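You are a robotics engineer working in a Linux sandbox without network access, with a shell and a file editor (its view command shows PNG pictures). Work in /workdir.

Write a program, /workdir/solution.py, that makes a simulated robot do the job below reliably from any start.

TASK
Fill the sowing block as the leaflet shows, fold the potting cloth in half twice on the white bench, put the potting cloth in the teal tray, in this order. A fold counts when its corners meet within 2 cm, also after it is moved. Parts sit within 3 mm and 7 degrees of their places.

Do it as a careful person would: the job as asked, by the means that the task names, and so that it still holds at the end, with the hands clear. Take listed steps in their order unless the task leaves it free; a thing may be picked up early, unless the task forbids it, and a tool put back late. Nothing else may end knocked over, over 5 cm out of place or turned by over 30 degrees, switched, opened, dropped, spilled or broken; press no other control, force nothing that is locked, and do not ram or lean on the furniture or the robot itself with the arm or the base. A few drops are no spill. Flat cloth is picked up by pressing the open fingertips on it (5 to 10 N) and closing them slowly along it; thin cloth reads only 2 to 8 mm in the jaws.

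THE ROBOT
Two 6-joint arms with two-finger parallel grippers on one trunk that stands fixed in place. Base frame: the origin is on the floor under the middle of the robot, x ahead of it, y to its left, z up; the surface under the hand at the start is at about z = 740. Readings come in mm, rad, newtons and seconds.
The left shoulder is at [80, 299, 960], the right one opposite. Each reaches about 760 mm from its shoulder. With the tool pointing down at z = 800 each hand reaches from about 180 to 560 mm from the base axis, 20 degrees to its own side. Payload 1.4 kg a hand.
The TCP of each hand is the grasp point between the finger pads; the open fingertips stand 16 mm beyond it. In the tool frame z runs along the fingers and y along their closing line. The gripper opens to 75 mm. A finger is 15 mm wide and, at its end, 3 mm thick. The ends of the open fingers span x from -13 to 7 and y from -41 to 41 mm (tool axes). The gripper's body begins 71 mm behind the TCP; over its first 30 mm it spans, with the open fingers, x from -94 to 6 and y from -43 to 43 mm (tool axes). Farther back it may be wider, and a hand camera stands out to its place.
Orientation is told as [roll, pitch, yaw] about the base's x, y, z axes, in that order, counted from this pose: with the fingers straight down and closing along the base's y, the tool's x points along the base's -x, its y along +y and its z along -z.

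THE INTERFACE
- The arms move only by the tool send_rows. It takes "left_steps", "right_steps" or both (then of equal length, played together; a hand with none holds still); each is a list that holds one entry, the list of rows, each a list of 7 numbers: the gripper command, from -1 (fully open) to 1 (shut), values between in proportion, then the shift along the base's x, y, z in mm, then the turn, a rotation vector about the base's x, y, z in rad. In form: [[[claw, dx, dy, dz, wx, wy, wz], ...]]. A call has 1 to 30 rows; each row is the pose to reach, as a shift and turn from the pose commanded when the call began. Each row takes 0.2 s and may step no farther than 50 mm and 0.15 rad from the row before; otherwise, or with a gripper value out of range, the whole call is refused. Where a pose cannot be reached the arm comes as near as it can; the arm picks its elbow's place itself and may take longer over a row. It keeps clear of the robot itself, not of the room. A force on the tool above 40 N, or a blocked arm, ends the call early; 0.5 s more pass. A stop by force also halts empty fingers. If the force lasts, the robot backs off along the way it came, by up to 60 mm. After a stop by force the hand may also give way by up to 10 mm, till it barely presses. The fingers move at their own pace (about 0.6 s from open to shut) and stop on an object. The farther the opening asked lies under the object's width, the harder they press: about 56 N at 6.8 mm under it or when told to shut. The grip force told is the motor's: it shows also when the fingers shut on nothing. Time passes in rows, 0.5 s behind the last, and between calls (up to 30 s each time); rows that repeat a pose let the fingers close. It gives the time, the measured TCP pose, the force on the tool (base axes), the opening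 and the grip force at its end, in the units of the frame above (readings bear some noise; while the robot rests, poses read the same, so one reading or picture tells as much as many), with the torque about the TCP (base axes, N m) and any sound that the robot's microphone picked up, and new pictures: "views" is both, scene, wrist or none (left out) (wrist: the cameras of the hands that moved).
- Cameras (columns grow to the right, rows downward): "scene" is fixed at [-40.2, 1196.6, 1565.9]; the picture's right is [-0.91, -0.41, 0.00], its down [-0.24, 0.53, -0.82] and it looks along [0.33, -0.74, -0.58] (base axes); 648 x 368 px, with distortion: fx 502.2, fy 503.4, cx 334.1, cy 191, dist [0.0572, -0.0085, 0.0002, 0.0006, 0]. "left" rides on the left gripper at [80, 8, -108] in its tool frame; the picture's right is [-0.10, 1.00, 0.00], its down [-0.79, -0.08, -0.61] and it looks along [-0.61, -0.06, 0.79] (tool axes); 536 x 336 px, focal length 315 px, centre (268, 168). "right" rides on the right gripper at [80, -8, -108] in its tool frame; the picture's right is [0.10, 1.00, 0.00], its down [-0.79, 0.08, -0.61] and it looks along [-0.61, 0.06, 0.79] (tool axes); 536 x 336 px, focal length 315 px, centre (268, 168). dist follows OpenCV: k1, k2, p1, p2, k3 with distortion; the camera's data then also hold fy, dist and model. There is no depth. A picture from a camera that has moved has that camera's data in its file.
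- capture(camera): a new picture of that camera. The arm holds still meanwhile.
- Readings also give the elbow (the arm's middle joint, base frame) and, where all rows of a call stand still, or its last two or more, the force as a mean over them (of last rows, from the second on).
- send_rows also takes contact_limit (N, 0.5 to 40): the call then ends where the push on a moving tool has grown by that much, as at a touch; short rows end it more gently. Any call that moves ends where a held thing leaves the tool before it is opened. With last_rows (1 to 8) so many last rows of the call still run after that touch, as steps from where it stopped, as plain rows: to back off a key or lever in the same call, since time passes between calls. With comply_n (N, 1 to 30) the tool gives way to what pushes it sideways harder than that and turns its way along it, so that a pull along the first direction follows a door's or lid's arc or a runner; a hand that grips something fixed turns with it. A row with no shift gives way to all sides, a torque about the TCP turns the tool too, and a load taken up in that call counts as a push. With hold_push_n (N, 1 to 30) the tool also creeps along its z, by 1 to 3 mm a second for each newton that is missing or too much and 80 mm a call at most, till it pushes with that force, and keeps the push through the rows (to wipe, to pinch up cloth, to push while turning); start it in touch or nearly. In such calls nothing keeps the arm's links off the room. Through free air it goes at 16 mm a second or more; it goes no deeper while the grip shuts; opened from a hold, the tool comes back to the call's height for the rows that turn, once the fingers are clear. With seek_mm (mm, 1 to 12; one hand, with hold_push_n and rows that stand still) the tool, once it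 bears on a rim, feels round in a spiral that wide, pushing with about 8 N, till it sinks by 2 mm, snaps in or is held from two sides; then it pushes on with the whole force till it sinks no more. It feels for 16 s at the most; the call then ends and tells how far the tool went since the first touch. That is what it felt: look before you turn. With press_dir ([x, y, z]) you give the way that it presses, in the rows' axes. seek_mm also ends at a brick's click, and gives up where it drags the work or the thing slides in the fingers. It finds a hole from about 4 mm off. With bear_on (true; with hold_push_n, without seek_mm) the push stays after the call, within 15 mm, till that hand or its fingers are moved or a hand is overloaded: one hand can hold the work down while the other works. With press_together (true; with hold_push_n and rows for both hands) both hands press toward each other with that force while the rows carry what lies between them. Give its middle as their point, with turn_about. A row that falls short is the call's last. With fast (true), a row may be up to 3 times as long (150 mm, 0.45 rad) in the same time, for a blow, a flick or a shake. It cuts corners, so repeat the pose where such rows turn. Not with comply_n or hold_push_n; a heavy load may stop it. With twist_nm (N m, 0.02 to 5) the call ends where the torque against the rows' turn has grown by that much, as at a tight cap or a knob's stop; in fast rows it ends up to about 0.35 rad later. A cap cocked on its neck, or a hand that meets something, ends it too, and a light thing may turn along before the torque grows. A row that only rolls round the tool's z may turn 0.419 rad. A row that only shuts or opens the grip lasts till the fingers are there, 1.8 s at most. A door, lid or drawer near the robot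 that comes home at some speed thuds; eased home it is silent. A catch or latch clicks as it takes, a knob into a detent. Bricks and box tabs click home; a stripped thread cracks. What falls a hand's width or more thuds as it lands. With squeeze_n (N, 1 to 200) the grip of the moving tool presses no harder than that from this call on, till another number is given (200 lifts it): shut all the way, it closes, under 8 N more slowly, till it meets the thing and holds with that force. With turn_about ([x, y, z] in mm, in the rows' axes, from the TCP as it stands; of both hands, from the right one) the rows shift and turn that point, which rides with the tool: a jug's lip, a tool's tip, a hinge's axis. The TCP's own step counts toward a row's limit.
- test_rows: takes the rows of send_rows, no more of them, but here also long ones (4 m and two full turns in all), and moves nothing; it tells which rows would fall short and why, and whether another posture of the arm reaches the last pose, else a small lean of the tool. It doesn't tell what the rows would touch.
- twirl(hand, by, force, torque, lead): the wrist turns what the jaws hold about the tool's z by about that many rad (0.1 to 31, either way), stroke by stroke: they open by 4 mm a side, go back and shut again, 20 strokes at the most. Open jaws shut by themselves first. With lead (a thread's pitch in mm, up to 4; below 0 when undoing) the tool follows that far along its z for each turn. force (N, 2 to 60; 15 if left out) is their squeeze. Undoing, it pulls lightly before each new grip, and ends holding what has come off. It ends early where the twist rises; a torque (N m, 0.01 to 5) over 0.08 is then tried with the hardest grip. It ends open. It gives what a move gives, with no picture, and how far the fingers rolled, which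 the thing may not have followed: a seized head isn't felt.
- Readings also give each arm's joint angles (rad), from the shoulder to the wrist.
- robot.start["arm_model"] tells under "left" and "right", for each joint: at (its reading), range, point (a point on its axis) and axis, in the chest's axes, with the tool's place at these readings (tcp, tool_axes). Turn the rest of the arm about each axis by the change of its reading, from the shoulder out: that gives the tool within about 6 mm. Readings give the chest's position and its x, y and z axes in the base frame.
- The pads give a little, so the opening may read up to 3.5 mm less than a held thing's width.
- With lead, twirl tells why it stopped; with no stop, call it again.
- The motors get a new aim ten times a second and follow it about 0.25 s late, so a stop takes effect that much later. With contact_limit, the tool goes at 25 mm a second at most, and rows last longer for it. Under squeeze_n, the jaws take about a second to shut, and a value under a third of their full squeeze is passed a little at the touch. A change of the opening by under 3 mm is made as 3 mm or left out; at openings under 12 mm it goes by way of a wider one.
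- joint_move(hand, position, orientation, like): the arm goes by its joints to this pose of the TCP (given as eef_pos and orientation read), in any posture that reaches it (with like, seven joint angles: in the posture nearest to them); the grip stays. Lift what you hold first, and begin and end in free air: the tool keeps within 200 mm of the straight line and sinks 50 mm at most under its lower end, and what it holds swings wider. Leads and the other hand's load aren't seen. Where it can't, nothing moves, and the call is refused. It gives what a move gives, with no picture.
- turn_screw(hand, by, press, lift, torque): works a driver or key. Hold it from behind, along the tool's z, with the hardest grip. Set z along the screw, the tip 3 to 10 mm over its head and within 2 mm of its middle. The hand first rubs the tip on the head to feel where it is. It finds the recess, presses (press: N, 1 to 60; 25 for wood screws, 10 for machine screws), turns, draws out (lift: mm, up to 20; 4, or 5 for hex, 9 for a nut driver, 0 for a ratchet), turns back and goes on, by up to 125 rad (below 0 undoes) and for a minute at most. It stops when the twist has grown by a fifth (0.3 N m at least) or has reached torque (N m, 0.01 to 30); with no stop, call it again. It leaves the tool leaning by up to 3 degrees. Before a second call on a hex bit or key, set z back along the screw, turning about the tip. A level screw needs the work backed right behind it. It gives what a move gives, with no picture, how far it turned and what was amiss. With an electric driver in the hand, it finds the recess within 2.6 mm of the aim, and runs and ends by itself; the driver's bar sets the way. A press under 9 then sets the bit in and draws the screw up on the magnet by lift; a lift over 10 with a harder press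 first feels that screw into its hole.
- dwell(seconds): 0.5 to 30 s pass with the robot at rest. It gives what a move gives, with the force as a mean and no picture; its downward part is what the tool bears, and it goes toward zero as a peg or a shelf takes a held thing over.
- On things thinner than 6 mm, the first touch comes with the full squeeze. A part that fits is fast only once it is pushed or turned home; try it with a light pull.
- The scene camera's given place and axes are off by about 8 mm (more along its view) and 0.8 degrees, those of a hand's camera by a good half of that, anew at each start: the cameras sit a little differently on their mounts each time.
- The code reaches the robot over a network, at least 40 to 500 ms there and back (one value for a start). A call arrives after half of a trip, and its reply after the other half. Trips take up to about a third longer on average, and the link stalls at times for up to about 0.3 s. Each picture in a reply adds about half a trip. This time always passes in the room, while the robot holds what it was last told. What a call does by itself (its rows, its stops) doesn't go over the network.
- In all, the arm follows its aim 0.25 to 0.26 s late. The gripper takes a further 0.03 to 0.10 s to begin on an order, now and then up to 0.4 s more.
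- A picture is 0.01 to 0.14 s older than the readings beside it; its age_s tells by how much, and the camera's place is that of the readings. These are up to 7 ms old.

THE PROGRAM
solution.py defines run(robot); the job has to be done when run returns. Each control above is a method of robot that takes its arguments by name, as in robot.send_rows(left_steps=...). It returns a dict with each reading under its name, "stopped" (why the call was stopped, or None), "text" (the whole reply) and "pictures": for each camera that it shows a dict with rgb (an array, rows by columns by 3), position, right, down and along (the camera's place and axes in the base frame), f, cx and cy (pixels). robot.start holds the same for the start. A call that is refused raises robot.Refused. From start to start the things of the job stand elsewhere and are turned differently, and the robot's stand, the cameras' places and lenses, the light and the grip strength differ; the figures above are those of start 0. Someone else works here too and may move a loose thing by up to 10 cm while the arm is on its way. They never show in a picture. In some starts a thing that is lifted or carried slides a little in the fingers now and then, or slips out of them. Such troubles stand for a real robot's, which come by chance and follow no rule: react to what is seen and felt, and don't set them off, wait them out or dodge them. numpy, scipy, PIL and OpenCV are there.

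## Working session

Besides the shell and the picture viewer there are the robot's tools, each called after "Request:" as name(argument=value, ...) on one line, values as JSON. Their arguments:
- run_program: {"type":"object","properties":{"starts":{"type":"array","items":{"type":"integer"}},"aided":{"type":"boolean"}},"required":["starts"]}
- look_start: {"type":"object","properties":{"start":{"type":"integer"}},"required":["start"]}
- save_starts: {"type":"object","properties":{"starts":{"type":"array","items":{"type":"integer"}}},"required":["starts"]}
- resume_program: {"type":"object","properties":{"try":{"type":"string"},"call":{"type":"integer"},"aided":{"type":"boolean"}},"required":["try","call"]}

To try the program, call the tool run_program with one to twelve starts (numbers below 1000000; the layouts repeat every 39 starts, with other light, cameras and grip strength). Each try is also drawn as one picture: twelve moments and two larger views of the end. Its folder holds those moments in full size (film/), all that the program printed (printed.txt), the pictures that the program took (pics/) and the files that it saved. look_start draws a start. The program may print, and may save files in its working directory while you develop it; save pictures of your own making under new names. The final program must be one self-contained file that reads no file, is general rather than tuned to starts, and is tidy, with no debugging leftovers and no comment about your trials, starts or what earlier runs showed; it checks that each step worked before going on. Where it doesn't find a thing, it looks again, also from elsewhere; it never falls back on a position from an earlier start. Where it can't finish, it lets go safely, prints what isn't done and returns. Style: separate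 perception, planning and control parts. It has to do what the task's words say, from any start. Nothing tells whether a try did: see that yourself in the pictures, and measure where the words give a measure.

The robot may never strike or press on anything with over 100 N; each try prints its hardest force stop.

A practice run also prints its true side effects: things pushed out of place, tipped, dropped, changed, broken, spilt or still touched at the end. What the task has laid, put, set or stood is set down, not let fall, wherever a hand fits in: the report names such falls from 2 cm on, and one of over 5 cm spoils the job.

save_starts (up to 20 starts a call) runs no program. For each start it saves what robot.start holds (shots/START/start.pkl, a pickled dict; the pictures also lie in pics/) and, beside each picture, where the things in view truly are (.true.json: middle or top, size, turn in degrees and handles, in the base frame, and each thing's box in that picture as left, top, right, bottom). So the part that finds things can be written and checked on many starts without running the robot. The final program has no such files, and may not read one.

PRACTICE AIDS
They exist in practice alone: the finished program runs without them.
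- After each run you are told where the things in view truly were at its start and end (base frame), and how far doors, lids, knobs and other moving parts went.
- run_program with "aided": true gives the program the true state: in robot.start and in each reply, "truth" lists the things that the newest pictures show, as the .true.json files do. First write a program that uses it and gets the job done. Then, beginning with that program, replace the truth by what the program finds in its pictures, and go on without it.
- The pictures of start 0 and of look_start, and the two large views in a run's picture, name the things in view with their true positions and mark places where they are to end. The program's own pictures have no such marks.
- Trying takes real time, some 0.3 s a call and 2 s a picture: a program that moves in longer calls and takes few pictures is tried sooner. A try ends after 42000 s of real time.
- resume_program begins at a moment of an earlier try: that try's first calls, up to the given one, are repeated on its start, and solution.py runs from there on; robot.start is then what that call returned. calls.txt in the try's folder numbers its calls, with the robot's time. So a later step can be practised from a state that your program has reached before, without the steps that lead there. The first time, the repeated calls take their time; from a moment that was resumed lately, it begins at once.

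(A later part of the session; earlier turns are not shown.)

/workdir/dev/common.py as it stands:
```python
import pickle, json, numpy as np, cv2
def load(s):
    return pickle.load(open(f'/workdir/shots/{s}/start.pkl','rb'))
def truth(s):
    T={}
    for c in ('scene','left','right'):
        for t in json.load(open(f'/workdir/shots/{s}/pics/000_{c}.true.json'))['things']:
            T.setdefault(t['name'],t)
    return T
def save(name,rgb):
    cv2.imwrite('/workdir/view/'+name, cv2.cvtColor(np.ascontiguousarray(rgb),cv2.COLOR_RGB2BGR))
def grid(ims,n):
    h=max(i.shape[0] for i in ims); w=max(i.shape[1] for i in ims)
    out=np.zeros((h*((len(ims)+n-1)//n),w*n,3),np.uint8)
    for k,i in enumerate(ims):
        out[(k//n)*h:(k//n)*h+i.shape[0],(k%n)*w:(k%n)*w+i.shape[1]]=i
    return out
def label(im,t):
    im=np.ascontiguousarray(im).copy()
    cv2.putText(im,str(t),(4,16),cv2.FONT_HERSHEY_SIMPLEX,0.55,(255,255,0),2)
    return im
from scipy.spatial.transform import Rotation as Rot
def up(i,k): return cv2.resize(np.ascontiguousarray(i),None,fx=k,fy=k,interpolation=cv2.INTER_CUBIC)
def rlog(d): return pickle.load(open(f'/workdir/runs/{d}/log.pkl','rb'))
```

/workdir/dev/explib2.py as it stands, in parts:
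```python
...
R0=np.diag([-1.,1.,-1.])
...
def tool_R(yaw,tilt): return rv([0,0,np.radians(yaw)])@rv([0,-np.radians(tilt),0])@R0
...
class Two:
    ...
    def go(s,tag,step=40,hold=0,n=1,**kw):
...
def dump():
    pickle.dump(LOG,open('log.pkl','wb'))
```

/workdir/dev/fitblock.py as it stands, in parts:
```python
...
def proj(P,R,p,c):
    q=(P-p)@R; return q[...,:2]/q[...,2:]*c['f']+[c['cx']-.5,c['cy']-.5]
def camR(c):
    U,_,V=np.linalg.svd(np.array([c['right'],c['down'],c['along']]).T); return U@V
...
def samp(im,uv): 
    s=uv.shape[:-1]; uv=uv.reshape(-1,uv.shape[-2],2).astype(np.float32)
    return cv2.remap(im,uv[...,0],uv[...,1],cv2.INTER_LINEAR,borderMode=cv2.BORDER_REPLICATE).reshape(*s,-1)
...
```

```bash
cd /workdir; cat dev/explib2.py dev/clothlib.py dev/e5.py; cat dev/show.py
```

```text
import numpy as np, pickle
from scipy.spatial.transform import Rotation as Rot
R0=np.diag([-1.,1.,-1.])
def rv(v): return Rot.from_rotvec(v).as_matrix()
def tool_R(yaw,tilt): return rv([0,0,np.radians(yaw)])@rv([0,-np.radians(tilt),0])@R0
LOG=[]; TXT=open('log.txt','w')
def say(*a): print(*a,file=TXT,flush=True)
def claw(gap): return float(np.clip(1-2*gap/75,-1,1))
class Two:
    def __init__(s,robot):
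        s.robot=robot; s.p={}; s.R={}; s.cp={}; s.cR={}; s.gap={}; s.cg={}; s.read(robot.start); s.T={}; s.note(robot.start)
        for h in ('left','right'): s.sync(h); s.cg[h]=75 if s.gap[h]>70 else (0 if s.gap[h]<12 else s.gap[h])
        LOG.append(('start',robot.start))
    def note(s,r):
        for t in r.get('truth',[]): s.T[t['name']]=t
    def sync(s,h): s.cp[h]=s.p[h].copy(); s.cR[h]=s.R[h].copy()
    def read(s,r):
        s.r=r
        for h in ('left','right'):
            s.p[h]=np.array(r[h+'_eef_pos']); s.R[h]=Rot.from_euler('xyz',r[h+'_orientation']).as_matrix()@R0; s.gap[h]=r[h+'_finger_gap']
    def path(s,tag,paths,**kw):
        """paths: hand -> list of (p,R,gap)"""
        steps={h+'_steps':[[[claw(g),*map(float,p-s.cp[h]),*map(float,Rot.from_matrix(R@s.cR[h].T).as_rotvec())] for p,R,g in P]] for h,P in paths.items()}
        kw.setdefault('views','none')
        r=s.robot.send_rows(**steps,**kw); s.read(r); s.note(r); LOG.append((tag,r))
        for h,P in paths.items():
            s.cp[h],s.cR[h],s.cg[h]=P[-1]
            say(len(LOG)-1,tag,h,'t',r['time_s'],'p',s.p[h],'err',(s.p[h]-s.cp[h]).round(1),'F',r[h+'_contact_force'],'gap',s.gap[h],r[h+'_gripper_force'],r['stopped'],[k for k in r if 'reach' in k or 'sound' in k])
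            if r['stopped'] or 'out of reach' in r['text'] or 'hold_push_n' in kw: s.sync(h)
        if kw['views']!='none' and 'potting cloth' in s.T: say('      cloth',np.array(s.T['potting cloth']['own_corners']).astype(int).tolist(),s.T['potting cloth']['top_z'],s.T['potting cloth']['lies_open'])
        return r
    def go(s,tag,step=40,hold=0,n=1,**kw):
        G={}
        for h in ('left','right'):
            if h in kw:
                p,R,g=kw.pop(h); G[h]=(s.cp[h] if p is None else np.array(p,float),s.cR[h] if R is None else R,s.cg[h] if g is None else g)
                n=max(n,int(np.ceil(max(np.linalg.norm(G[h][0]-s.cp[h])/step,Rot.from_matrix(G[h][1]@s.cR[h].T).magnitude()/0.12))))
        P={}
        for h,(p,R,g) in G.items():
            w=Rot.from_matrix(R@s.cR[h].T).as_rotvec()
            P[h]=[(s.cp[h]+(p-s.cp[h])*k/n,rv(w*k/n)@s.cR[h],s.cg[h]+(g-s.cg[h])*k/n) for k in range(1,n+1)]; P[h]+=[P[h][-1]]*hold
        return s.path(tag,P,**kw)
def dump():
    pickle.dump(LOG,open('log.pkl','wb'))
N=None
def Ry(t): return rv([0,-np.radians(t),0])
def need_tilt(K,p,Rf,t0=0):
    for t in range(int(t0),70,2):
        q,e=K.ik(np.array(p,float),Ry(t)@Rf)
        if e<0.5 and q[2]>0.62: return t
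    return 70
def rep(B,tag): 
    C=np.array(B.T['potting cloth']['own_corners']); say(tag,'pairs',(C[0]-C[3]),(C[1]-C[2]),'top',B.T['potting cloth']['top_z'])
def fold1(B,K,mode,gap=36,side=25,edge=10,short=25,hfac=0.8,zend=772,press=18):
    C=np.array(B.T['potting cloth']['own_corners'])[:,:2]
    near={'left':C[0],'right':C[1]}; far={'left':C[3],'right':C[2]}
    ey=(C[0]-C[1])/np.linalg.norm(C[0]-C[1]); ex=np.array([ey[1],-ey[0]]); ang=np.degrees(np.arctan2(ex[1],ex[0]))
    sg={'left':1,'right':-1}; G={};Rf={};mv={}
    for h in sg:
        if mode=='x': G[h]=near[h]+ex*(edge+gap/2)-ey*sg[h]*side; Rf[h]=tool_R(ang-90*sg[h],0); mv[h]=ex*gap/2
        else: G[h]=near[h]+ex*side-ey*sg[h]*(edge+gap/2); Rf[h]=tool_R(ang,0); mv[h]=-ey*sg[h]*gap/2
    B.go('up',**{h:([300,200*sg[h],950],N,gap) for h in sg})
    B.go('above',**{h:([*G[h],900],Rf[h],N) for h in sg})
    B.go('near',**{h:([*G[h],770],N,N) for h in sg},step=25)
    B.go('press',**{h:([*G[h],757-press],N,N) for h in sg},step=8,hold=2,views='wrist')
    B.go('pinch',**{h:([*(G[h]+mv[h]),757-press],N,0) for h in sg},n=10,hold=2,views='both')
    P={}
    for h in sg:
        a=G[h]+mv[h]; b=far[h]+(a-near[h])@ey*ey-ex*short; L=np.linalg.norm(b-a); P[h]=[]
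        for u in np.linspace(0,1,25)[1:]:
            s=(1-np.cos(np.pi*u))/2; z=757+hfac*L/2*(np.sin(np.pi*u) if u<.5 else 0.5*np.sin(np.pi*u)+0.5*(1-s)*2)+(zend-757)*s
            P[h].append(np.r_[a+(b-a)*s,z])
    T=[];t=0
    for i in range(24):
        t=max(need_tilt(K[h],P[h][i],Rf[h],t) for h in sg); T.append(t)
    for i in range(22,-1,-1): T[i]=max(T[i],T[i+1]-6)
    say('tilts',T)
    for k in range(0,24,6):
        B.path(f'arc{k}',{h:[(P[h][i],Ry(T[i])@Rf[h],0) for i in range(k,k+6)] for h in sg},views='both')
    B.go('open',**{h:(N,N,40) for h in sg},n=4,hold=2,views='both'); rep(B,'opened')
    B.go('off',**{h:(B.cp[h]+[-30,0,90],N,N) for h in sg},step=20)
    B.go('back',left=([380,150,950],tool_R(-45,0),N),right=([400,-250,950],tool_R(30,0),N),views='both'); rep(B,'fold1')
def corners(B): return np.array(B.T['potting cloth']['own_corners'],float)
def follow(B,K,tag,W,Rf,step=20,views='both',gap=0,tmin=0):
    """W: hand -> waypoints; tilt about y as needed"""
    P={h:[] for h in W}; cur={h:B.cp[h] for h in W}
    for i in range(len(next(iter(W.values())))):
        n=int(np.ceil(max(np.linalg.norm(np.array(W[h][i])-cur[h]) for h in W)/step))
        for h in W: P[h]+=[cur[h]+(np.array(W[h][i])-cur[h])*k/n for k in range(1,n+1)]; cur[h]=P[h][-1]
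    n=len(P[h]); T=[max(need_tilt(K[h],P[h][i],Rf[h],tmin) for h in W) for i in range(n)]
    for i in range(n-2,-1,-1): T[i]=max(T[i],T[i+1]-4)
    t=getattr(B,'tilt',0)
    for i in range(n): T[i]=t=float(np.clip(T[i],t-4,t+8))
    B.tilt=t; say('tilts',T)
    for k in range(0,n,30):
        B.path(tag,{h:[(P[h][i],Ry(T[i])@Rf[h],gap) for i in range(k,min(n,k+30))] for h in W},views=views if k+30>=n else 'none')
def slay1(B,K,xn,gap=36,side=25,edge=10,press=18,zend=768):
    C=corners(B)[:,:2]
    near={'left':C[0],'right':C[1]}
    ey=(C[0]-C[1])/np.linalg.norm(C[0]-C[1]); ex=np.array([ey[1],-ey[0]]); ang=np.degrees(np.arctan2(ex[1],ex[0]))
    sg={'left':1,'right':-1}; G={};Rf={}
    for h in sg: G[h]=near[h]+ex*(edge+gap/2)-ey*sg[h]*side; Rf[h]=tool_R(ang-90*sg[h],0)
    mv=ex*gap/2
    B.go('up',**{h:([300,200*sg[h],950],N,gap) for h in sg})
    B.go('above',**{h:([*G[h],900],Rf[h],N) for h in sg})
    B.go('near',**{h:([*G[h],770],N,N) for h in sg},step=25)
    B.go('press',**{h:([*G[h],757-press],N,N) for h in sg},step=8,hold=2)
    B.go('pinch',**{h:([*(G[h]+mv),757-press],N,0) for h in sg},n=10,hold=2)
    at=lambda x,z:{h:[*(G[h]+ex*(x-G['left'][0]/2-G['right'][0]/2)),z] for h in sg}
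    way=lambda *pts:{h:[at(*p)[h] for p in pts] for h in sg}
    x0=G['left'][0]+18
    follow(B,K,'hang',way((x0,800),((x0+xn)/2,950),(xn-20,1075)),Rf)
    follow(B,K,'touch',way((xn+30,1040),(xn+70,1010)),Rf)
    follow(B,K,'half',way((xn+190,895)),Rf)
    C=corners(B)[:,:2]; bot={'left':C[3],'right':C[2]}
    end={h:bot[h]+ex*(edge+gap)-ey*sg[h]*side for h in sg}
    W={h:[] for h in sg}
    for h in sg:
        a=B.cp[h]
        for s,z in ((.25,895),(.5,872),(.8,820),(1,zend)): W[h].append([*(a[:2]+(end[h]-a[:2])*s),z])
    follow(B,K,'top',W,Rf)
    B.go('open',**{h:([*(B.cp[h][:2]-mv),zend],N,gap) for h in sg},n=4,hold=1,views='both'); rep(B,'opened')
    B.go('off',**{h:(B.cp[h]+[0,0,120],N,N) for h in sg},step=20,views='both'); rep(B,'fold1')
def pinch(B,h,g,R,gap,mv,press=18,z0=757):
    for k,t in enumerate((0,2,-2,4,-4)):
        Rt=rv(R[:,0]*np.radians(t))@R
        B.go('near',**{h:([*g,z0+15],Rt,gap)},step=30,hold=1)
        B.go('press',**{h:([*g,z0-press],N,N)},step=10,hold=1)
        B.go('pinch',**{h:([*(g+mv),z0-press],N,0)},n=3,hold=3)
        B.go('ease',**{h:([*(g+mv),z0+3],N,0)},step=10,hold=0)
        if B.gap[h]>0.7: return True
        B.go('up',**{h:([*g,z0+15],N,gap)})
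def fold1b(B,K,xf,gap=20,side=15,edge=8,zend=772,short=18):
    C=corners(B)[:,:2]
    near={'left':C[0],'right':C[1]}
    ey=(C[0]-C[1])/np.linalg.norm(C[0]-C[1]); ex=np.array([ey[1],-ey[0]]); ang=np.degrees(np.arctan2(ex[1],ex[0]))
    sg={'left':1,'right':-1}; G={};Rf={}
    for h in sg: G[h]=near[h]+ex*(edge+gap/2)-ey*sg[h]*side; Rf[h]=tool_R(ang-90*sg[h],0)
    mv=ex*gap/2
    B.go('up',**{h:([300,200*sg[h],950],N,gap) for h in sg})
    B.go('above',**{h:([*G[h],900],Rf[h],N) for h in sg})
    for h in sg: pinch(B,h,G[h],Rf[h],gap,mv*1.3)
    at=lambda x,z:{h:[*(G[h]+ex*(x-G['left'][0]/2-G['right'][0]/2)),z] for h in sg}
    way=lambda *pts:{h:[at(*p)[h] for p in pts] for h in sg}
    x0=G['left'][0]+10
    follow(B,K,'drag',way((x0,790),(xf-60,900)),Rf)
    follow(B,K,'apex',way((xf+20,905)),Rf)
    C=corners(B)[:,:2]; bot={'left':C[3],'right':C[2]}
    end={h:bot[h]-ex*short-ey*sg[h]*side for h in sg}
    W={h:[] for h in sg}
    for h in sg:
        a=B.cp[h]
        for s,z in ((.25,890),(.5,862),(.8,815),(1,zend)): W[h].append([*(a[:2]+(end[h]-a[:2])*s),z])
    follow(B,K,'top',W,Rf)
    B.go('open',**{h:([*(B.cp[h][:2]+mv*1.5),zend+6],N,gap) for h in sg},n=2,hold=1,views='both'); rep(B,'opened')
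    follow(B,K,'off',{h:[B.cp[h]+[10,0,25],B.cp[h]+[-40,0,120]] for h in sg},Rf,gap=gap); rep(B,'fold1')
def run(robot):
    B=Two(robot); h='right'
    B.go('up',left=([300,300,1000],N,40),right=([380,-200,900],N,40))
    B.go('above',right=([420,-120,800],tool_R(0,0),N))
    k=0
    for gap,press,n,roll,one in [(36,18,10,0,1),(36,18,10,0,0),(24,18,10,0,0),(16,18,8,0,0),(50,18,12,0,0),(36,8,10,0,0),(36,30,10,0,0),(36,18,3,0,0),(36,18,10,2,0),(36,18,10,-2,0),(36,18,10,4,0),(36,18,10,-4,0),(24,18,10,3,0),(24,18,10,-3,0)]:
        c=np.array(B.T['potting cloth']['own_corners'])[:,:2]; u=0.12+0.04*(k%4); v=0.2+0.1*(k//4); k+=1
        g=c[1]+(c[2]-c[1])*u+(c[0]-c[1])*v
        R=rv([np.radians(roll),0,0])@tool_R(0,0)
        B.go('near',right=([*g,775],R,gap),step=25,hold=1)
        B.go('press',right=([*g,757-press],N,N),step=10,hold=1)
        F=B.r['right_contact_force']; M=B.r['right_moment']; o=B.r['right_orientation']
        B.go('pinch',right=([*(g+[0,one*gap/2]),757-press],N,0),n=n,hold=2,views='wrist')
        g1=B.gap[h]
        B.go('lift',right=([*g,790],N,N),step=15,views='wrist')
        print((gap,press,n,roll,one),'F',F,'M',M,'o',o,'gap',g1,B.gap[h],'top',B.T['potting cloth']['top_z'])
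        B.go('down',right=([*g,760],N,N),step=15); B.go('open',right=(N,N,gap),n=3); B.go('up',right=([*g,790],N,N))
    dump()
import sys
from common import *
run=sys.argv[1]; cam=sys.argv[2].split(','); a=int(sys.argv[3]) if len(sys.argv)>3 else 0; b=int(sys.argv[4]) if len(sys.argv)>4 else 999
crop=eval(sys.argv[5]) if len(sys.argv)>5 else None
ims=[]
for i,l in enumerate(rlog(run)):
    if not a<=i<=b: continue
    for c in cam:
        p=l[-1].get('pictures',{}).get(c)
        if p:
            im=p['rgb'] if c=='scene' else p['rgb'][::-1,::-1]
            if crop: im=up(im[crop[1]:crop[3],crop[0]:crop[2]],crop[4])
            ims.append(label(im,f'{i} {l[0]} {c[0]}'))
g=grid(ims,3 if len(ims)<10 else 4); k=min(1,1500/g.shape[1]); save('a.png',cv2.resize(g,None,fx=k,fy=k,interpolation=cv2.INTER_AREA)); print(len(ims))
```

```bash
cd /workdir; cat dev/fitblock.py dev/errmodel.py
```

```text
from common import *
from scipy.ndimage import map_coordinates, gaussian_filter
from scipy.optimize import least_squares
def rv(v): return Rot.from_rotvec(v).as_matrix()
HX=[-102,-51,0,51,102]; HD=[24]*5+[38,32,28,31,26]
HOLES=np.array([[x,y] for y in (30,-30) for x in HX],float)
def proj(P,R,p,c):
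    q=(P-p)@R; return q[...,:2]/q[...,2:]*c['f']+[c['cx']-.5,c['cy']-.5]
def camR(c):
    U,_,V=np.linalg.svd(np.array([c['right'],c['down'],c['along']]).T); return U@V
def seg(a,b,step=4):
    a=np.array(a,float);b=np.array(b,float); n=max(2,int(np.linalg.norm(b-a)/step)); u=(np.arange(n)+.5)/n; u=0.08*(step*6>np.linalg.norm(b-a))*(1-2*u)+u
    return a+(b-a)*u[:,None], np.tile((b-a)/np.linalg.norm(b-a),(n,1))
def contour(cam):
    P=[];T=[];G=[]
    def add(p,t,g): P.append(p);T.append(t);G.append(np.full(len(p),g))
    C=np.array([[-128,-58],[128,-58],[128,58],[-128,58.]])
    for i in range(4):
        a,b=C[i],C[(i+1)%4]; n=np.array([(b-a)[1],-(b-a)[0]]); vis=(cam[:2]-a)@n>0
        add(*seg([*a,0],[*b,0]),20+vis)
        if vis: add(*seg([*a,-28],[*b,-28]),22)
    for x in HX:
        M=np.array([[x-12,46.5],[x+12,46.5],[x+12,55],[x-12,55]])
        for i in range(4): add(*seg([*M[i],0.2],[*M[(i+1)%4],0.2],3),30+i)
    an=np.arange(24)*np.pi/12; u=np.c_[np.cos(an),np.sin(an),0*an]; t=np.c_[-np.sin(an),np.cos(an),0*an]
    for k,(h,d) in enumerate(zip(HOLES,HD)):
        h3=np.r_[h,0]; pin=h3+u*d/2-[0,0,1.2]; v=cam-pin; hid=(v*u).sum(1)>v[:,2]
        add(np.where(hid[:,None],h3+u*(d/2+1.2),pin),t,k)
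    return np.vstack(P),np.vstack(T),np.concatenate(G)
def fingermask(ims):
    g=np.array([i.astype(np.float32).mean(2) for i in ims]); m=(np.percentile(g,90,axis=0)<110).astype(np.uint8)
    return cv2.dilate(cv2.morphologyEx(m,cv2.MORPH_OPEN,np.ones((2,2))),np.ones((7,7)))>0
def samp(im,uv): 
    s=uv.shape[:-1]; uv=uv.reshape(-1,uv.shape[-2],2).astype(np.float32)
    return cv2.remap(im,uv[...,0],uv[...,1],cv2.INTER_LINEAR,borderMode=cv2.BORDER_REPLICATE).reshape(*s,-1)
def coarse(c,R,p,mask):
    im=c['rgb'].astype(np.float32)+4; r,g,b=im.transpose(2,0,1); v=im.mean(2)
    brown=((r/b>1.35)&(r/g<1.75)&(r/g>1.15)&(v>55)&(v<150)).astype(np.float32)*2-1; dark=(v<52).astype(np.float32)*2-1
    grey=((r/b<1.3)&(v>90)).astype(np.float32)*2-1
    for m in (brown,dark,grey): m[mask]=0
    X,Y=np.meshgrid(np.arange(-124,125,8),np.arange(-54,44,8)); W=np.c_[X.ravel(),Y.ravel()]
    W=W[(np.linalg.norm(W[:,None]-HOLES,axis=2)-np.array(HD)/2).min(1)>3]
    Dk=np.vstack([HOLES+o for o in [(0,0),(8,0),(-8,0),(0,8),(0,-8)]])
    best=(-9,)
    for roll in np.radians(np.arange(-6,7,2)):
      for dz in (-15,0,15):
        Rr=R@rv([0,0,roll]); pp=p+R[:,2]*dz; S=0
        for pts,m in ((W,brown),(Dk,dark)):
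            uv=np.round(proj(np.c_[pts,0*pts[:,0]],Rr,pp,c)).astype(int); mp=np.pad(m,300); 
            for u_,v_ in uv:
                if -200<u_<730 and -200<v_<530: S=S+mp[v_+300-60:v_+300+61:2,u_+300-60:u_+300+61:2]/len(pts)
        i,j=np.unravel_index(S.argmax(),S.shape)
        if S.max()>best[0]: best=(S.max(),Rr,pp,(j*2-60,i*2-60))
    s,Rr,pp,sh=best
    P=np.c_[HOLES,0*HOLES[:,0]]; tgt=proj(P,Rr,pp,c)+sh
    x=least_squares(lambda x:np.r_[(proj(P,Rr@rv(x[:3]),pp+x[3:],c)-tgt).ravel(),x[3:]/3],np.zeros(6)).x
    return Rr@rv(x[:3]),pp+x[3:]
def refine(c,R,p,mask):
    im=cv2.GaussianBlur(np.sqrt(c['rgb'].astype(np.float32)+8),(0,0),0.7)
    for rng in (7,5,3,2,1.5,1.5):
        P,T,G=contour(p); uv=proj(P,R,p,c); t=proj(P+T*.5,R,p,c)-uv; t/=np.linalg.norm(t,axis=1)[:,None]; n=np.c_[t[:,1],-t[:,0]]
        ok=(uv[:,0]>3)&(uv[:,0]<532)&(uv[:,1]>3)&(uv[:,1]<332); ok[ok]=~mask[uv[ok,1].astype(int),uv[ok,0].astype(int)]
        P,uv,n,G=P[ok],uv[ok],n[ok],G[ok]
        s=np.arange(-rng-.5,rng+.51,.25); pr=samp(im,uv[:,None]+s[None,:,None]*n[:,None]); g=np.linalg.norm(pr[:,4:]-pr[:,:-4],axis=2); s=s[2:-2]
        k=g.argmax(1); w=np.clip(g.max(1),0,1.2)*(k>0)*(k<len(s)-1); 
        wk=np.clip(g-0.8*g.max(1)[:,None],0,None)*(abs(s-s[k][:,None])<1.1); d=(wk*s).sum(1)/(wk.sum(1)+1e-9)
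        f=lambda x:(((proj(P,R@rv(x[:3]),p+x[3:],c)-uv)*n).sum(1)-d)*w
        o=least_squares(f,np.zeros(6),loss='cauchy',f_scale=rng/4); R=R@rv(o.x[:3]); p=p+o.x[3:]
    res=-o.fun/np.maximum(w,1e-6)
    return R,p,res[w>.3],G[w>.3],(proj(P,R,p,c)*1)[w>.3],((P-p)@R)[w>.3,2]
if __name__=='__main__':
  out={}
  for run in ('005_start24','005_start18','005_start9'):
    L=rlog(run); L=[l for l in L if l[0][0]=='v']; mask=fingermask([l[4]['pictures']['left']['rgb'] for l in L])
    b=[t for t in L[0][4]['truth'] if t['name']=='sowing block'][0]; Rb=rv([0,0,np.radians(b['yaw'])]); pb=np.r_[b['centre'][:2],768]
    rows=[]; ims=[]; RES=[];GG=[]
    for tag,s,cp,cR,r in L:
        c=r['pictures']['left']; Rn=camR(c); R,p=coarse(c,Rb.T@Rn,Rb.T@(c['position']-pb),mask); R,p,res,G,uv,z=refine(c,R,p,mask)
        rows.append(dict(q=np.array(r['left_joint angles'])[[0,1,3,4,5,6]],Rn=Rn,pn=c['position'],R=Rb@R,p=Rb@p+pb,n=len(res),sd=np.median(abs(res)),r={k:v for k,v in r.items() if k!='pictures'},cp=cp,cR=cR))
        RES.append(res*z/315);GG.append(G)
        im=c['rgb'].copy(); 
        for u in uv: im[int(u[1]+.5)%336,int(u[0]+.5)%536]=(0,255,255)
        ims.append(im[::-1,::-1])
    out[run]=rows; RES=np.concatenate(RES);GG=np.concatenate(GG)
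    print(run,{int(g):round(float(np.median(RES[GG==g])),2) for g in np.unique(GG)})
    print([(x['n'],round(float(x['sd']),2)) for x in rows])
    save(run+'.png',grid(ims[:9],3))
  pickle.dump(out,open('calib.pkl','wb'))
from common import *; from kin import *
from scipy.optimize import least_squares
np.set_printoptions(precision=2,suppress=True,linewidth=170)
out=pickle.load(open('calib.pkl','rb'))
for run,rows in out.items():
    K=Kin(rlog(run)[0][4],'left')
    E=np.array([np.r_[x['p']-x['pn'],np.degrees(Rot.from_matrix(x['R']@x['Rn'].T).as_rotvec())] for x in rows])
    print(run,'mean',E.mean(0),'sd',E.std(0))
    A=[];Y=[];TQ=[];DQ=[]
    for i,x in enumerate(rows):
        p,R,J=K.fk(x['q']); Jc=J.copy(); Jc[:3]+=np.cross(J[3:].T,x['pn']-p).T
        com=p+R@[-44,0,-130]; tq=(J[:3]+np.cross(J[3:].T,com-p).T)[2]/300
        x['Jc']=Jc; x['tq']=tq; x['Rt']=R
        x['dq']=np.sign(x['q']-rows[i-1]['q'])
    def design(x,use):
        Jc=x['Jc']*np.pi/180; R=x['Rt']; B=[]
        B.append(np.vstack([R,0*R])); B.append(np.vstack([0*R,R*np.pi/180]))
        if 'off' in use: B.append(Jc)
        if 'sag' in use: B.append((Jc*x['tq'])[:,1:5])
        if 'back' in use: B.append(Jc*x['dq'])
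        if 'gain' in use: B.append(Jc*(x['q']-K.at))
        if 'base' in use: B.append(np.vstack([np.eye(3),np.zeros((3,3))]))
        if 'tilt' in use: B.append(np.vstack([np.cross(np.eye(3),x['pn']-[60,300,920]).T,np.eye(3)])[:,:2]*np.pi/180)
        M=np.hstack(B); M[3:]*=180/np.pi; return M
    W=np.array([1,1,1,4,4,4.])
    for use in ([],['off'],['off','base'],['off','sag'],['off','sag','base'],['off','sag','base','back'],['off','sag','base','gain'],['off','sag','base','back','gain','tilt']):
        M=np.array([design(x,use) for x in rows]); Mw=(M*W[None,:,None]).reshape(-1,M.shape[2])
        th=np.linalg.solve(Mw.T@Mw+np.eye(Mw.shape[1])/25,Mw.T@(E*W).ravel()); r=E-M@th
        print(' ',use,'res',r.std(0)); 
        if len(use) in (1,3,6): print('      ',th)
```

```bash
cd /workdir/dev; python3 -c "
from common import *
s=load(0); print(s['pictures'].keys())
ims=[s['pictures']['scene']['rgb'], s['pictures']['left']['rgb'][::-1,::-1], s['pictures']['right']['rgb'][::-1,::-1], load(7)['pictures']['scene']['rgb']]
save('a.png',grid(ims,2))
import json
print(json.dumps(truth(0))[:5000])
"; ls ../runs/007_start5 ../runs/007_start5/film
```

```text
dict_keys(['scene', 'right', 'left'])
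{"sowing block": {"name": "sowing block", "centre": [530.0, 283.0, 754.0], "size": [256.0, 116.0, 28.0], "yaw": -99.0, "tilt": 0, "foot_top_z": [740.0, 768.0], "box": [228, 176, 323, 248]}, "red seed tube": {"name": "red seed tube", "centre": [191.0, 462.0, 769.0], "size": [24.0, 24.0, 58.0], "yaw": -167.0, "tilt": 0, "foot_top_z": [740.0, 798.0], "box": [369, 277, 383, 303]}, "yellow seed tube": {"name": "yellow seed tube", "centre": [397.0, 317.0, 769.0], "size": [24.0, 24.0, 58.0], "yaw": -154.0, "tilt": 0, "foot_top_z": [740.0, 798.0], "box": [313, 213, 323, 233]}, "blue seed tube": {"name": "blue seed tube", "centre": [355.0, 449.0, 769.0], "size": [24.0, 24.0, 58.0], "yaw": -170.0, "tilt": 0, "foot_top_z": [740.0, 798.0], "box": [303, 250, 314, 276]}, "green seed tube": {"name": "green seed tube", "centre": [283.0, 448.0, 769.0], "size": [24.0, 24.0, 58.0], "yaw": 57.0, "tilt": 0, "foot_top_z": [740.0, 798.0], "box": [332, 259, 345, 285]}, "purple seed tube": {"name": "purple seed tube", "centre": [215.0, 168.0, 769.0], "size": [24.0, 24.0, 58.0], "yaw": -139.0, "tilt": 0, "foot_top_z": [740.0, 798.0], "box": [401, 199, 412, 222]}, "soil tamper": {"name": "soil tamper", "centre": [362.0, 390.0, 775.0], "size": [36.0, 36.0, 71.0], "yaw": -76.0, "tilt": 0, "foot_top_z": [740.0, 811.0], "box": [312, 231, 326, 261]}, "dust blower": {"name": "dust blower", "centre": [307.0, 318.0, 782.0], "size": [36.0, 34.0, 85.0], "yaw": -17.0, "tilt": 0, "foot_top_z": [740.0, 825.0], "box": [344, 216, 359, 248]}, "leaf brush": {"name": "leaf brush", "centre": [243.0, 263.0, 781.0], "size": [28.0, 28.0, 83.0], "yaw": 118.0, "tilt": 0, "foot_top_z": [740.0, 823.0], "box": [378, 210, 391, 241]}, "dropper bottle": {"name": "dropper bottle", "centre": [183.0, 348.0, 780.0], "size": [29.0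, 29.0, 80.0], "yaw": -24.0, "tilt": 0, "foot_top_z": [740.0, 820.0], "box": [388, 240, 399, 270]}, "seedling dibber": {"name": "seedling dibber", "centre": [330.0, 560.0, 784.0], "size": [24.0, 24.0, 88.0], "yaw": -169.0, "tilt": 0, "foot_top_z": [740.0, 828.0], "box": [290, 279, 302, 314]}, "potting cloth": {"name": "potting cloth", "centre": [420.0, -24.0, 741.0], "corners": [[262.0, -198.0, 741.0], [603.0, -166.0, 741.0], [563.0, 148.0, 756.0], [226.0, 123.0, 742.0]], "top_z": 756.0, "own_corners": [[226.0, 123.0, 742.0], [262.0, -198.0, 741.0], [603.0, -166.0, 741.0], [563.0, 148.0, 756.0]], "lies_open": 1.0, "box": [294, 133, 426, 208]}, "white bench": {"name": "white bench", "top": [498.0, 0.0, 740.0], "size": [1290.0, 690.0], "yaw": -90.0}}
../runs/007_start5:
calls.txt
film
film.png
log.pkl
log.txt
pics
printed.txt
solution.py

../runs/007_start5/film:
00_0s.png
01_6s.png
02_13s.png
03_13s.png
04_16s.png
05_18s.png
06_20s.png
07_23s.png
08_30s.png
09_30s.png
10_35s.png
11_36s.png
```

View /workdir/view/a.png

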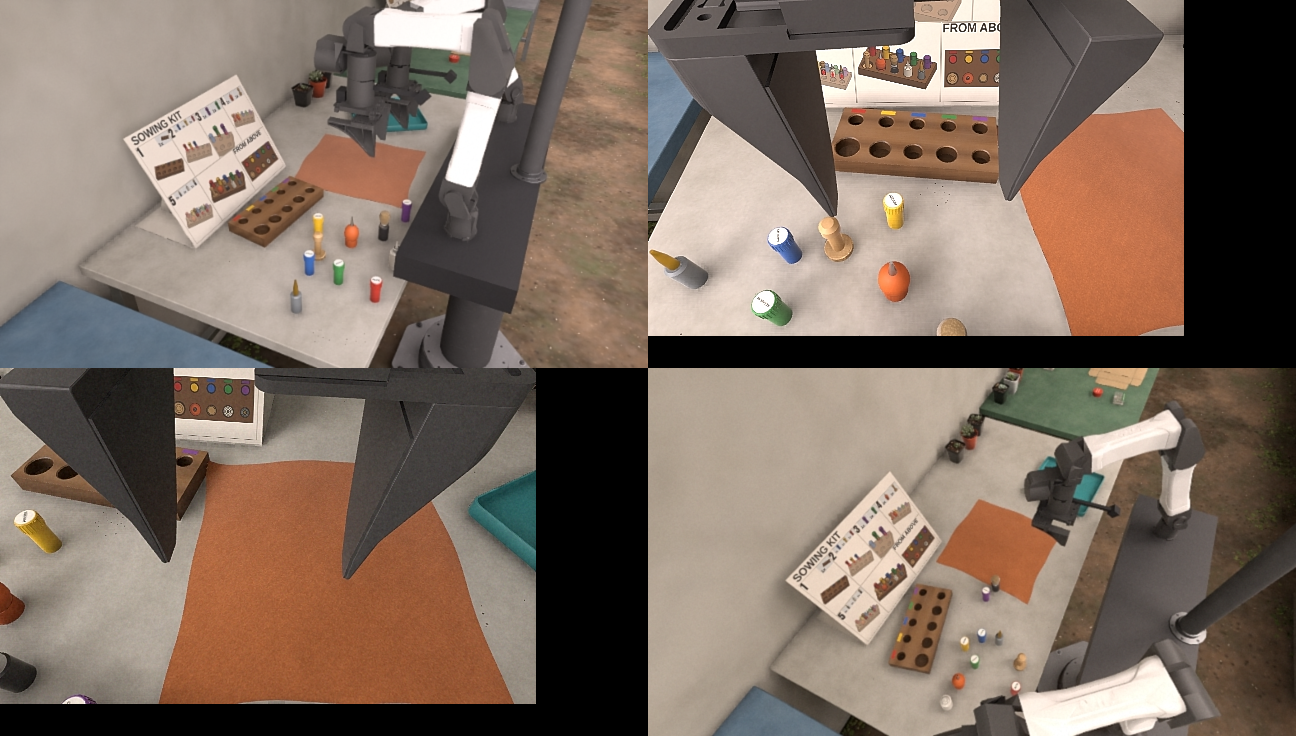

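View /workdir/runs/007_start5/film.png

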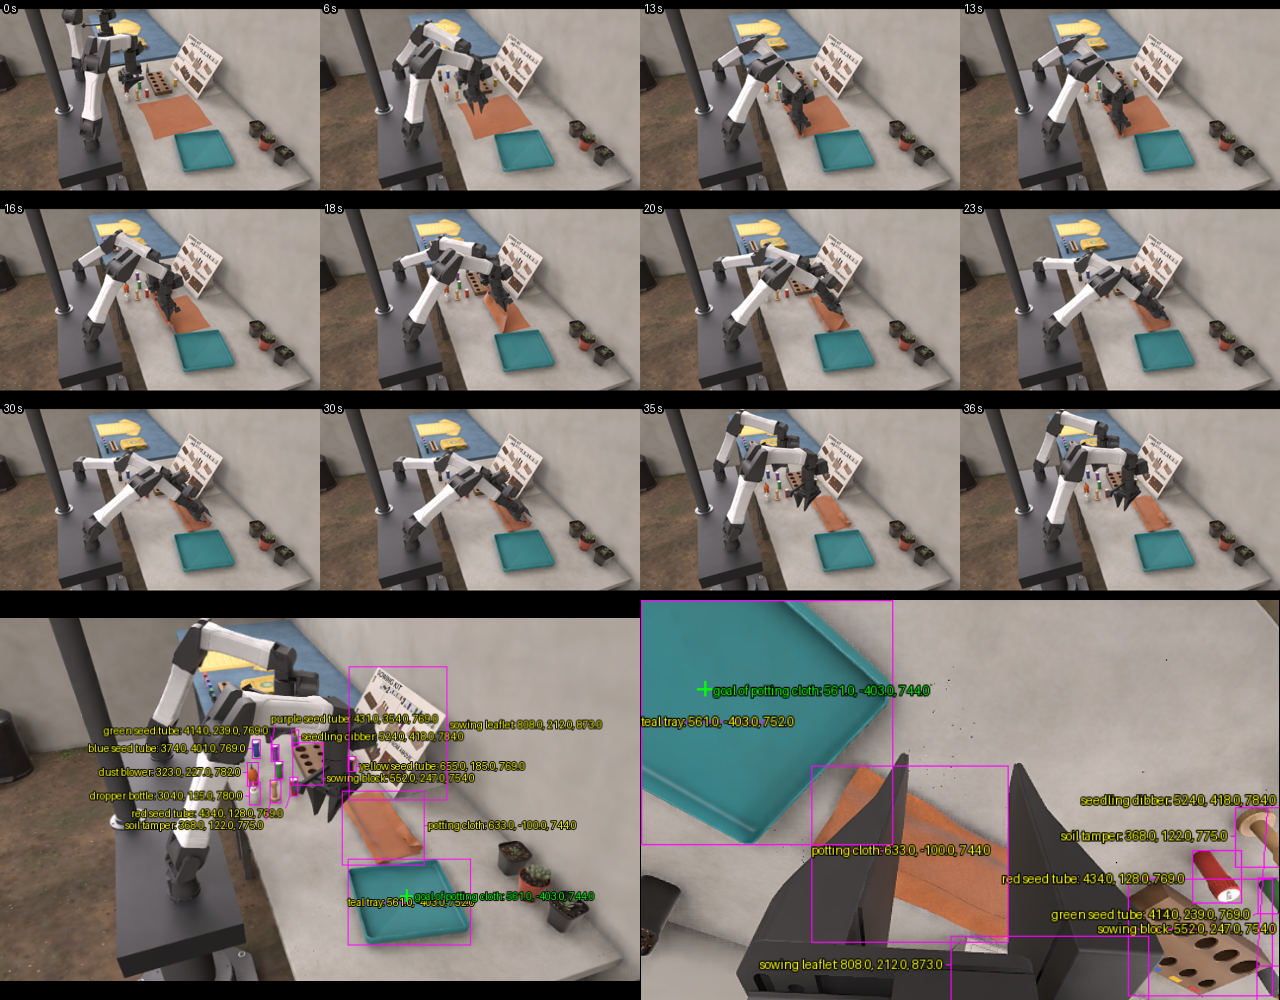

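```bash
cd /workdir/dev; cat > e6.py <<'EOF'
N=None
def run(robot):
    B=Two(robot)
    B.go('up',left=([330,330,1000],tool_R(0,0),75),right=([330,-150,980],tool_R(0,0),75))
    B.go('up',right=([300,-150,900],tool_R(-10,-15),75),hold=2)
    for g in (75,60,45,30,15,0):
        B.go(f'gap{g}',left=(N,N,g),right=(N,N,g),hold=3,views='wrist')
    B.go('look',right=([380,-60,960],tool_R(70,45),75),left=([440,150,900],tool_R(0,0),40),hold=2)
    for yaw in (-20,10,40,70,-50,-80,-110):
        B.go(f'yaw{yaw}',left=(N,tool_R(yaw,0),N),right=(N,N,N),hold=2,views='both')
    dump()
EOF
cat explib2.py _kin_part.py e6.py > ../solution.py
```

```text
(no output)
```

Request:
run_program(starts=[0], aided=true)

```text
start 0: the program ran to its end; ended at 34 s after 16 calls; force stops 0; side effects: none; picture: runs/011_start0/film.png
truly, at the start (base frame, mm): sowing block middle [530.0, 283.0, 754.0], turned -99.0 degrees; red seed tube middle [191.0, 462.0, 769.0], turned -167.0 degrees; yellow seed tube middle [397.0, 317.0, 769.0], turned -154.0 degrees; blue seed tube middle [355.0, 449.0, 769.0], turned -170.0 degrees; green seed tube middle [283.0, 448.0, 769.0], turned 57.0 degrees; purple seed tube middle [215.0, 168.0, 769.0], turned -139.0 degrees; soil tamper middle [362.0, 390.0, 775.0], turned -76.0 degrees; dust blower middle [307.0, 318.0, 782.0], turned -17.0 degrees; leaf brush middle [243.0, 263.0, 781.0], turned 118.0 degrees; dropper bottle middle [183.0, 348.0, 780.0], turned -24.0 degrees; seedling dibber middle [330.0, 560.0, 784.0], turned -169.0 degrees; potting cloth middle [420.0, -24.0, 741.0], its own corners [[226.0, 123.0, 742.0], [262.0, -198.0, 741.0], [603.0, -166.0, 741.0], [563.0, 148.0, 756.0]], 100% lying open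; white bench top [498.0, 0.0, 740.0], turned -90.0 degrees
truly, at the end (base frame, mm): sowing block middle [530.0, 283.0, 754.0], turned -99.0 degrees; red seed tube middle [191.0, 462.0, 769.0], turned -167.0 degrees; yellow seed tube middle [397.0, 317.0, 769.0], turned -154.0 degrees; blue seed tube middle [355.0, 449.0, 769.0], turned -170.0 degrees; green seed tube middle [283.0, 448.0, 769.0], turned 57.0 degrees; purple seed tube middle [215.0, 168.0, 769.0], turned -139.0 degrees; soil tamper middle [362.0, 390.0, 775.0], turned -76.0 degrees; dust blower middle [307.0, 318.0, 782.0], turned -17.0 degrees; leaf brush middle [243.0, 263.0, 781.0], turned 118.0 degrees; dropper bottle middle [183.0, 348.0, 780.0], turned -24.0 degrees; seedling dibber middle [330.0, 560.0, 784.0], turned -169.0 degrees; potting cloth middle [420.0, -24.0, 741.0], its own corners [[226.0, 123.0, 742.0], [262.0, -198.0, 741.0], [603.0, -166.0, 741.0], [563.0, 148.0, 756.0]], 100% lying open; white bench top [498.0, 0.0, 740.0], turned -90.0 degrees; teal tray top [461.0, -373.0, 744.0], turned -58.0 degrees; sowing leaflet middle [726.0, 281.0, 873.0], turned -92.0 degrees; teal tray middle [461.0, -373.0, 752.0], turned -58.0 degrees
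```

```bash
cd /workdir/dev; python3 -c "
from common import *
L=rlog('011_start0')
ims=[label(l[1]['pictures']['right']['rgb'][::-1,::-1],l[0]) for l in L if l[0].startswith('yaw')]
ims+=[label(l[1]['pictures']['right']['rgb'][::-1,::-1],l[0]) for l in L if l[0] in('gap30','gap0')]
save('a.png',grid(ims,3))
"
```

```text
(no output)
```

View /workdir/view/a.png

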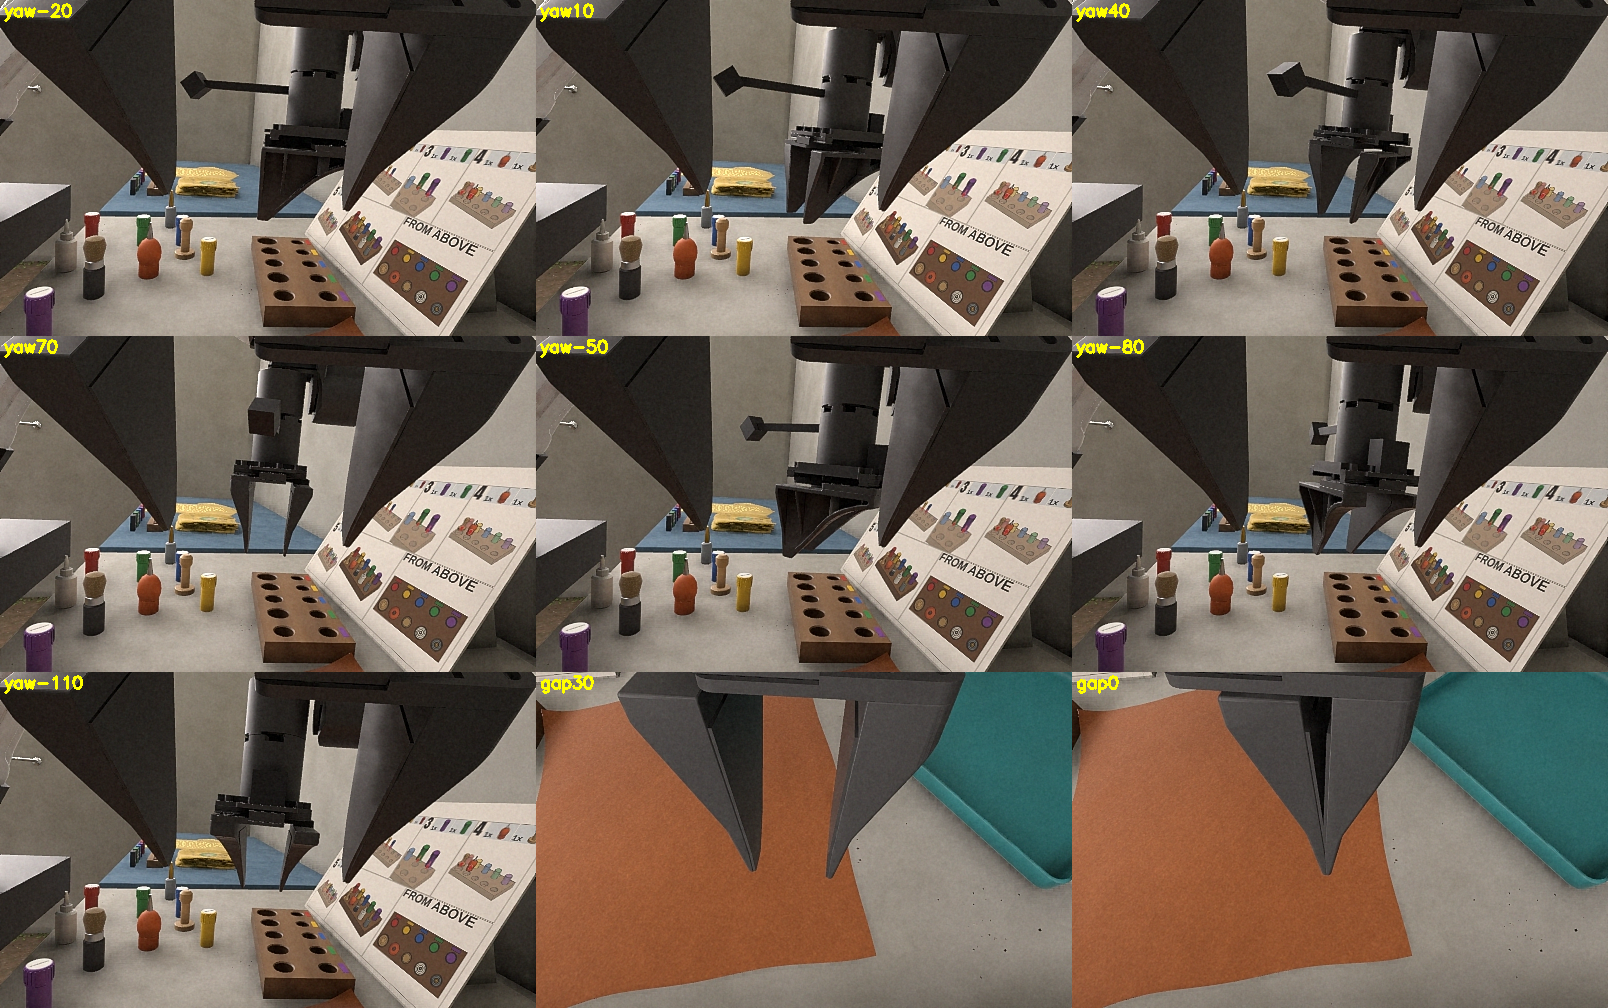

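```bash
cd /workdir/dev; cat > t1.py <<'EOF'
from common import *; from fitblock import proj,camR,samp
L=rlog('011_start0'); R0=np.diag([-1.,1,-1])
ims=[]
for tag,plane,off in (('yaw-20','x',20),('yaw10','x',-20),('yaw70','y',0),('yaw-110','y',0)):
    r=[l[1] for l in L if l[0]==tag][0]; c=r['pictures']['right']
    R=Rot.from_euler('xyz',r['left_orientation']).as_matrix()@R0; p=np.array(r['left_eef_pos'])
    A,Z=np.meshgrid(np.arange(-130,130,.5) if plane=='x' else np.arange(-90,90,.5),np.arange(-230,50,.5))
    P=np.stack([A,0*A+off,Z] if plane=='x' else [0*A+off,A,Z],-1)
    im=samp(c['rgb'],proj(P@R.T+p,camR(c),c['position'],c)); im=(255*(im/255.)**.5).astype(np.uint8)
    for v in range(-220,50,20):
        y=int((v+230)*2); im[y,::4]=(255,255,0); cv2.putText(im,str(v),(0,y),0,.35,(255,0,0))
    for v in range(-120,130,20):
        x=int((v-A[0,0])*2)
        if 0<=x<im.shape[1]: im[::4,x]=(255,255,0); cv2.putText(im,str(v),(x,555),0,.35,(255,0,0))
    ims.append(im)
save('a.png',np.hstack(ims))
EOF
python3 t1.py
```

```text
(no output)
```

View /workdir/view/a.png

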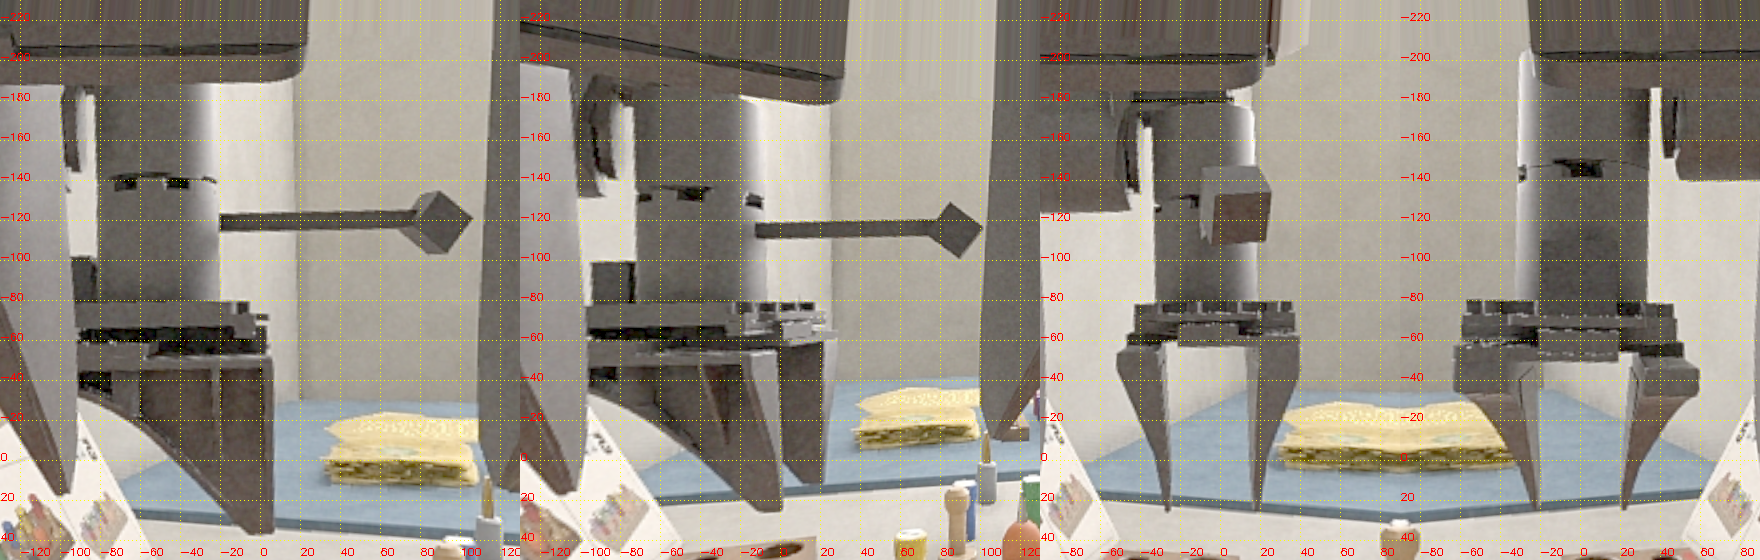

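```bash
cd /workdir/dev
python3 -c "
from common import *
L=rlog('011_start0')
ims=[]
for t in ('gap75','gap30'):
    r=[l[1] for l in L if l[0]==t][0]; print(r['right_finger_gap'])
    im=r['pictures']['right']['rgb'][::-1,::-1][:230]; im=(255*(im/255.)**.6).astype(np.uint8); im=up(im,3)
    for x in range(0,536,50): cv2.putText(im,str(x),(x*3,680),0,.5,(0,0,255)); im[660:670,x*3]=0
    for y in range(0,230,50): cv2.putText(im,str(y),(0,y*3),0,.5,(0,0,255)); im[y*3,:30]=0
    ims.append(im)
save('a.png',np.vstack(ims))
print([ (l[1]['left_finger_gap'],l[1]['right_finger_gap']) for l in L if l[0].startswith('gap')])
"
```

```text
75.0
30.0
[(75.0, 75.0), (60.0, 60.0), (45.0, 45.0), (30.0, 30.0), (15.0, 15.0), (0.0, 0.0)]
```

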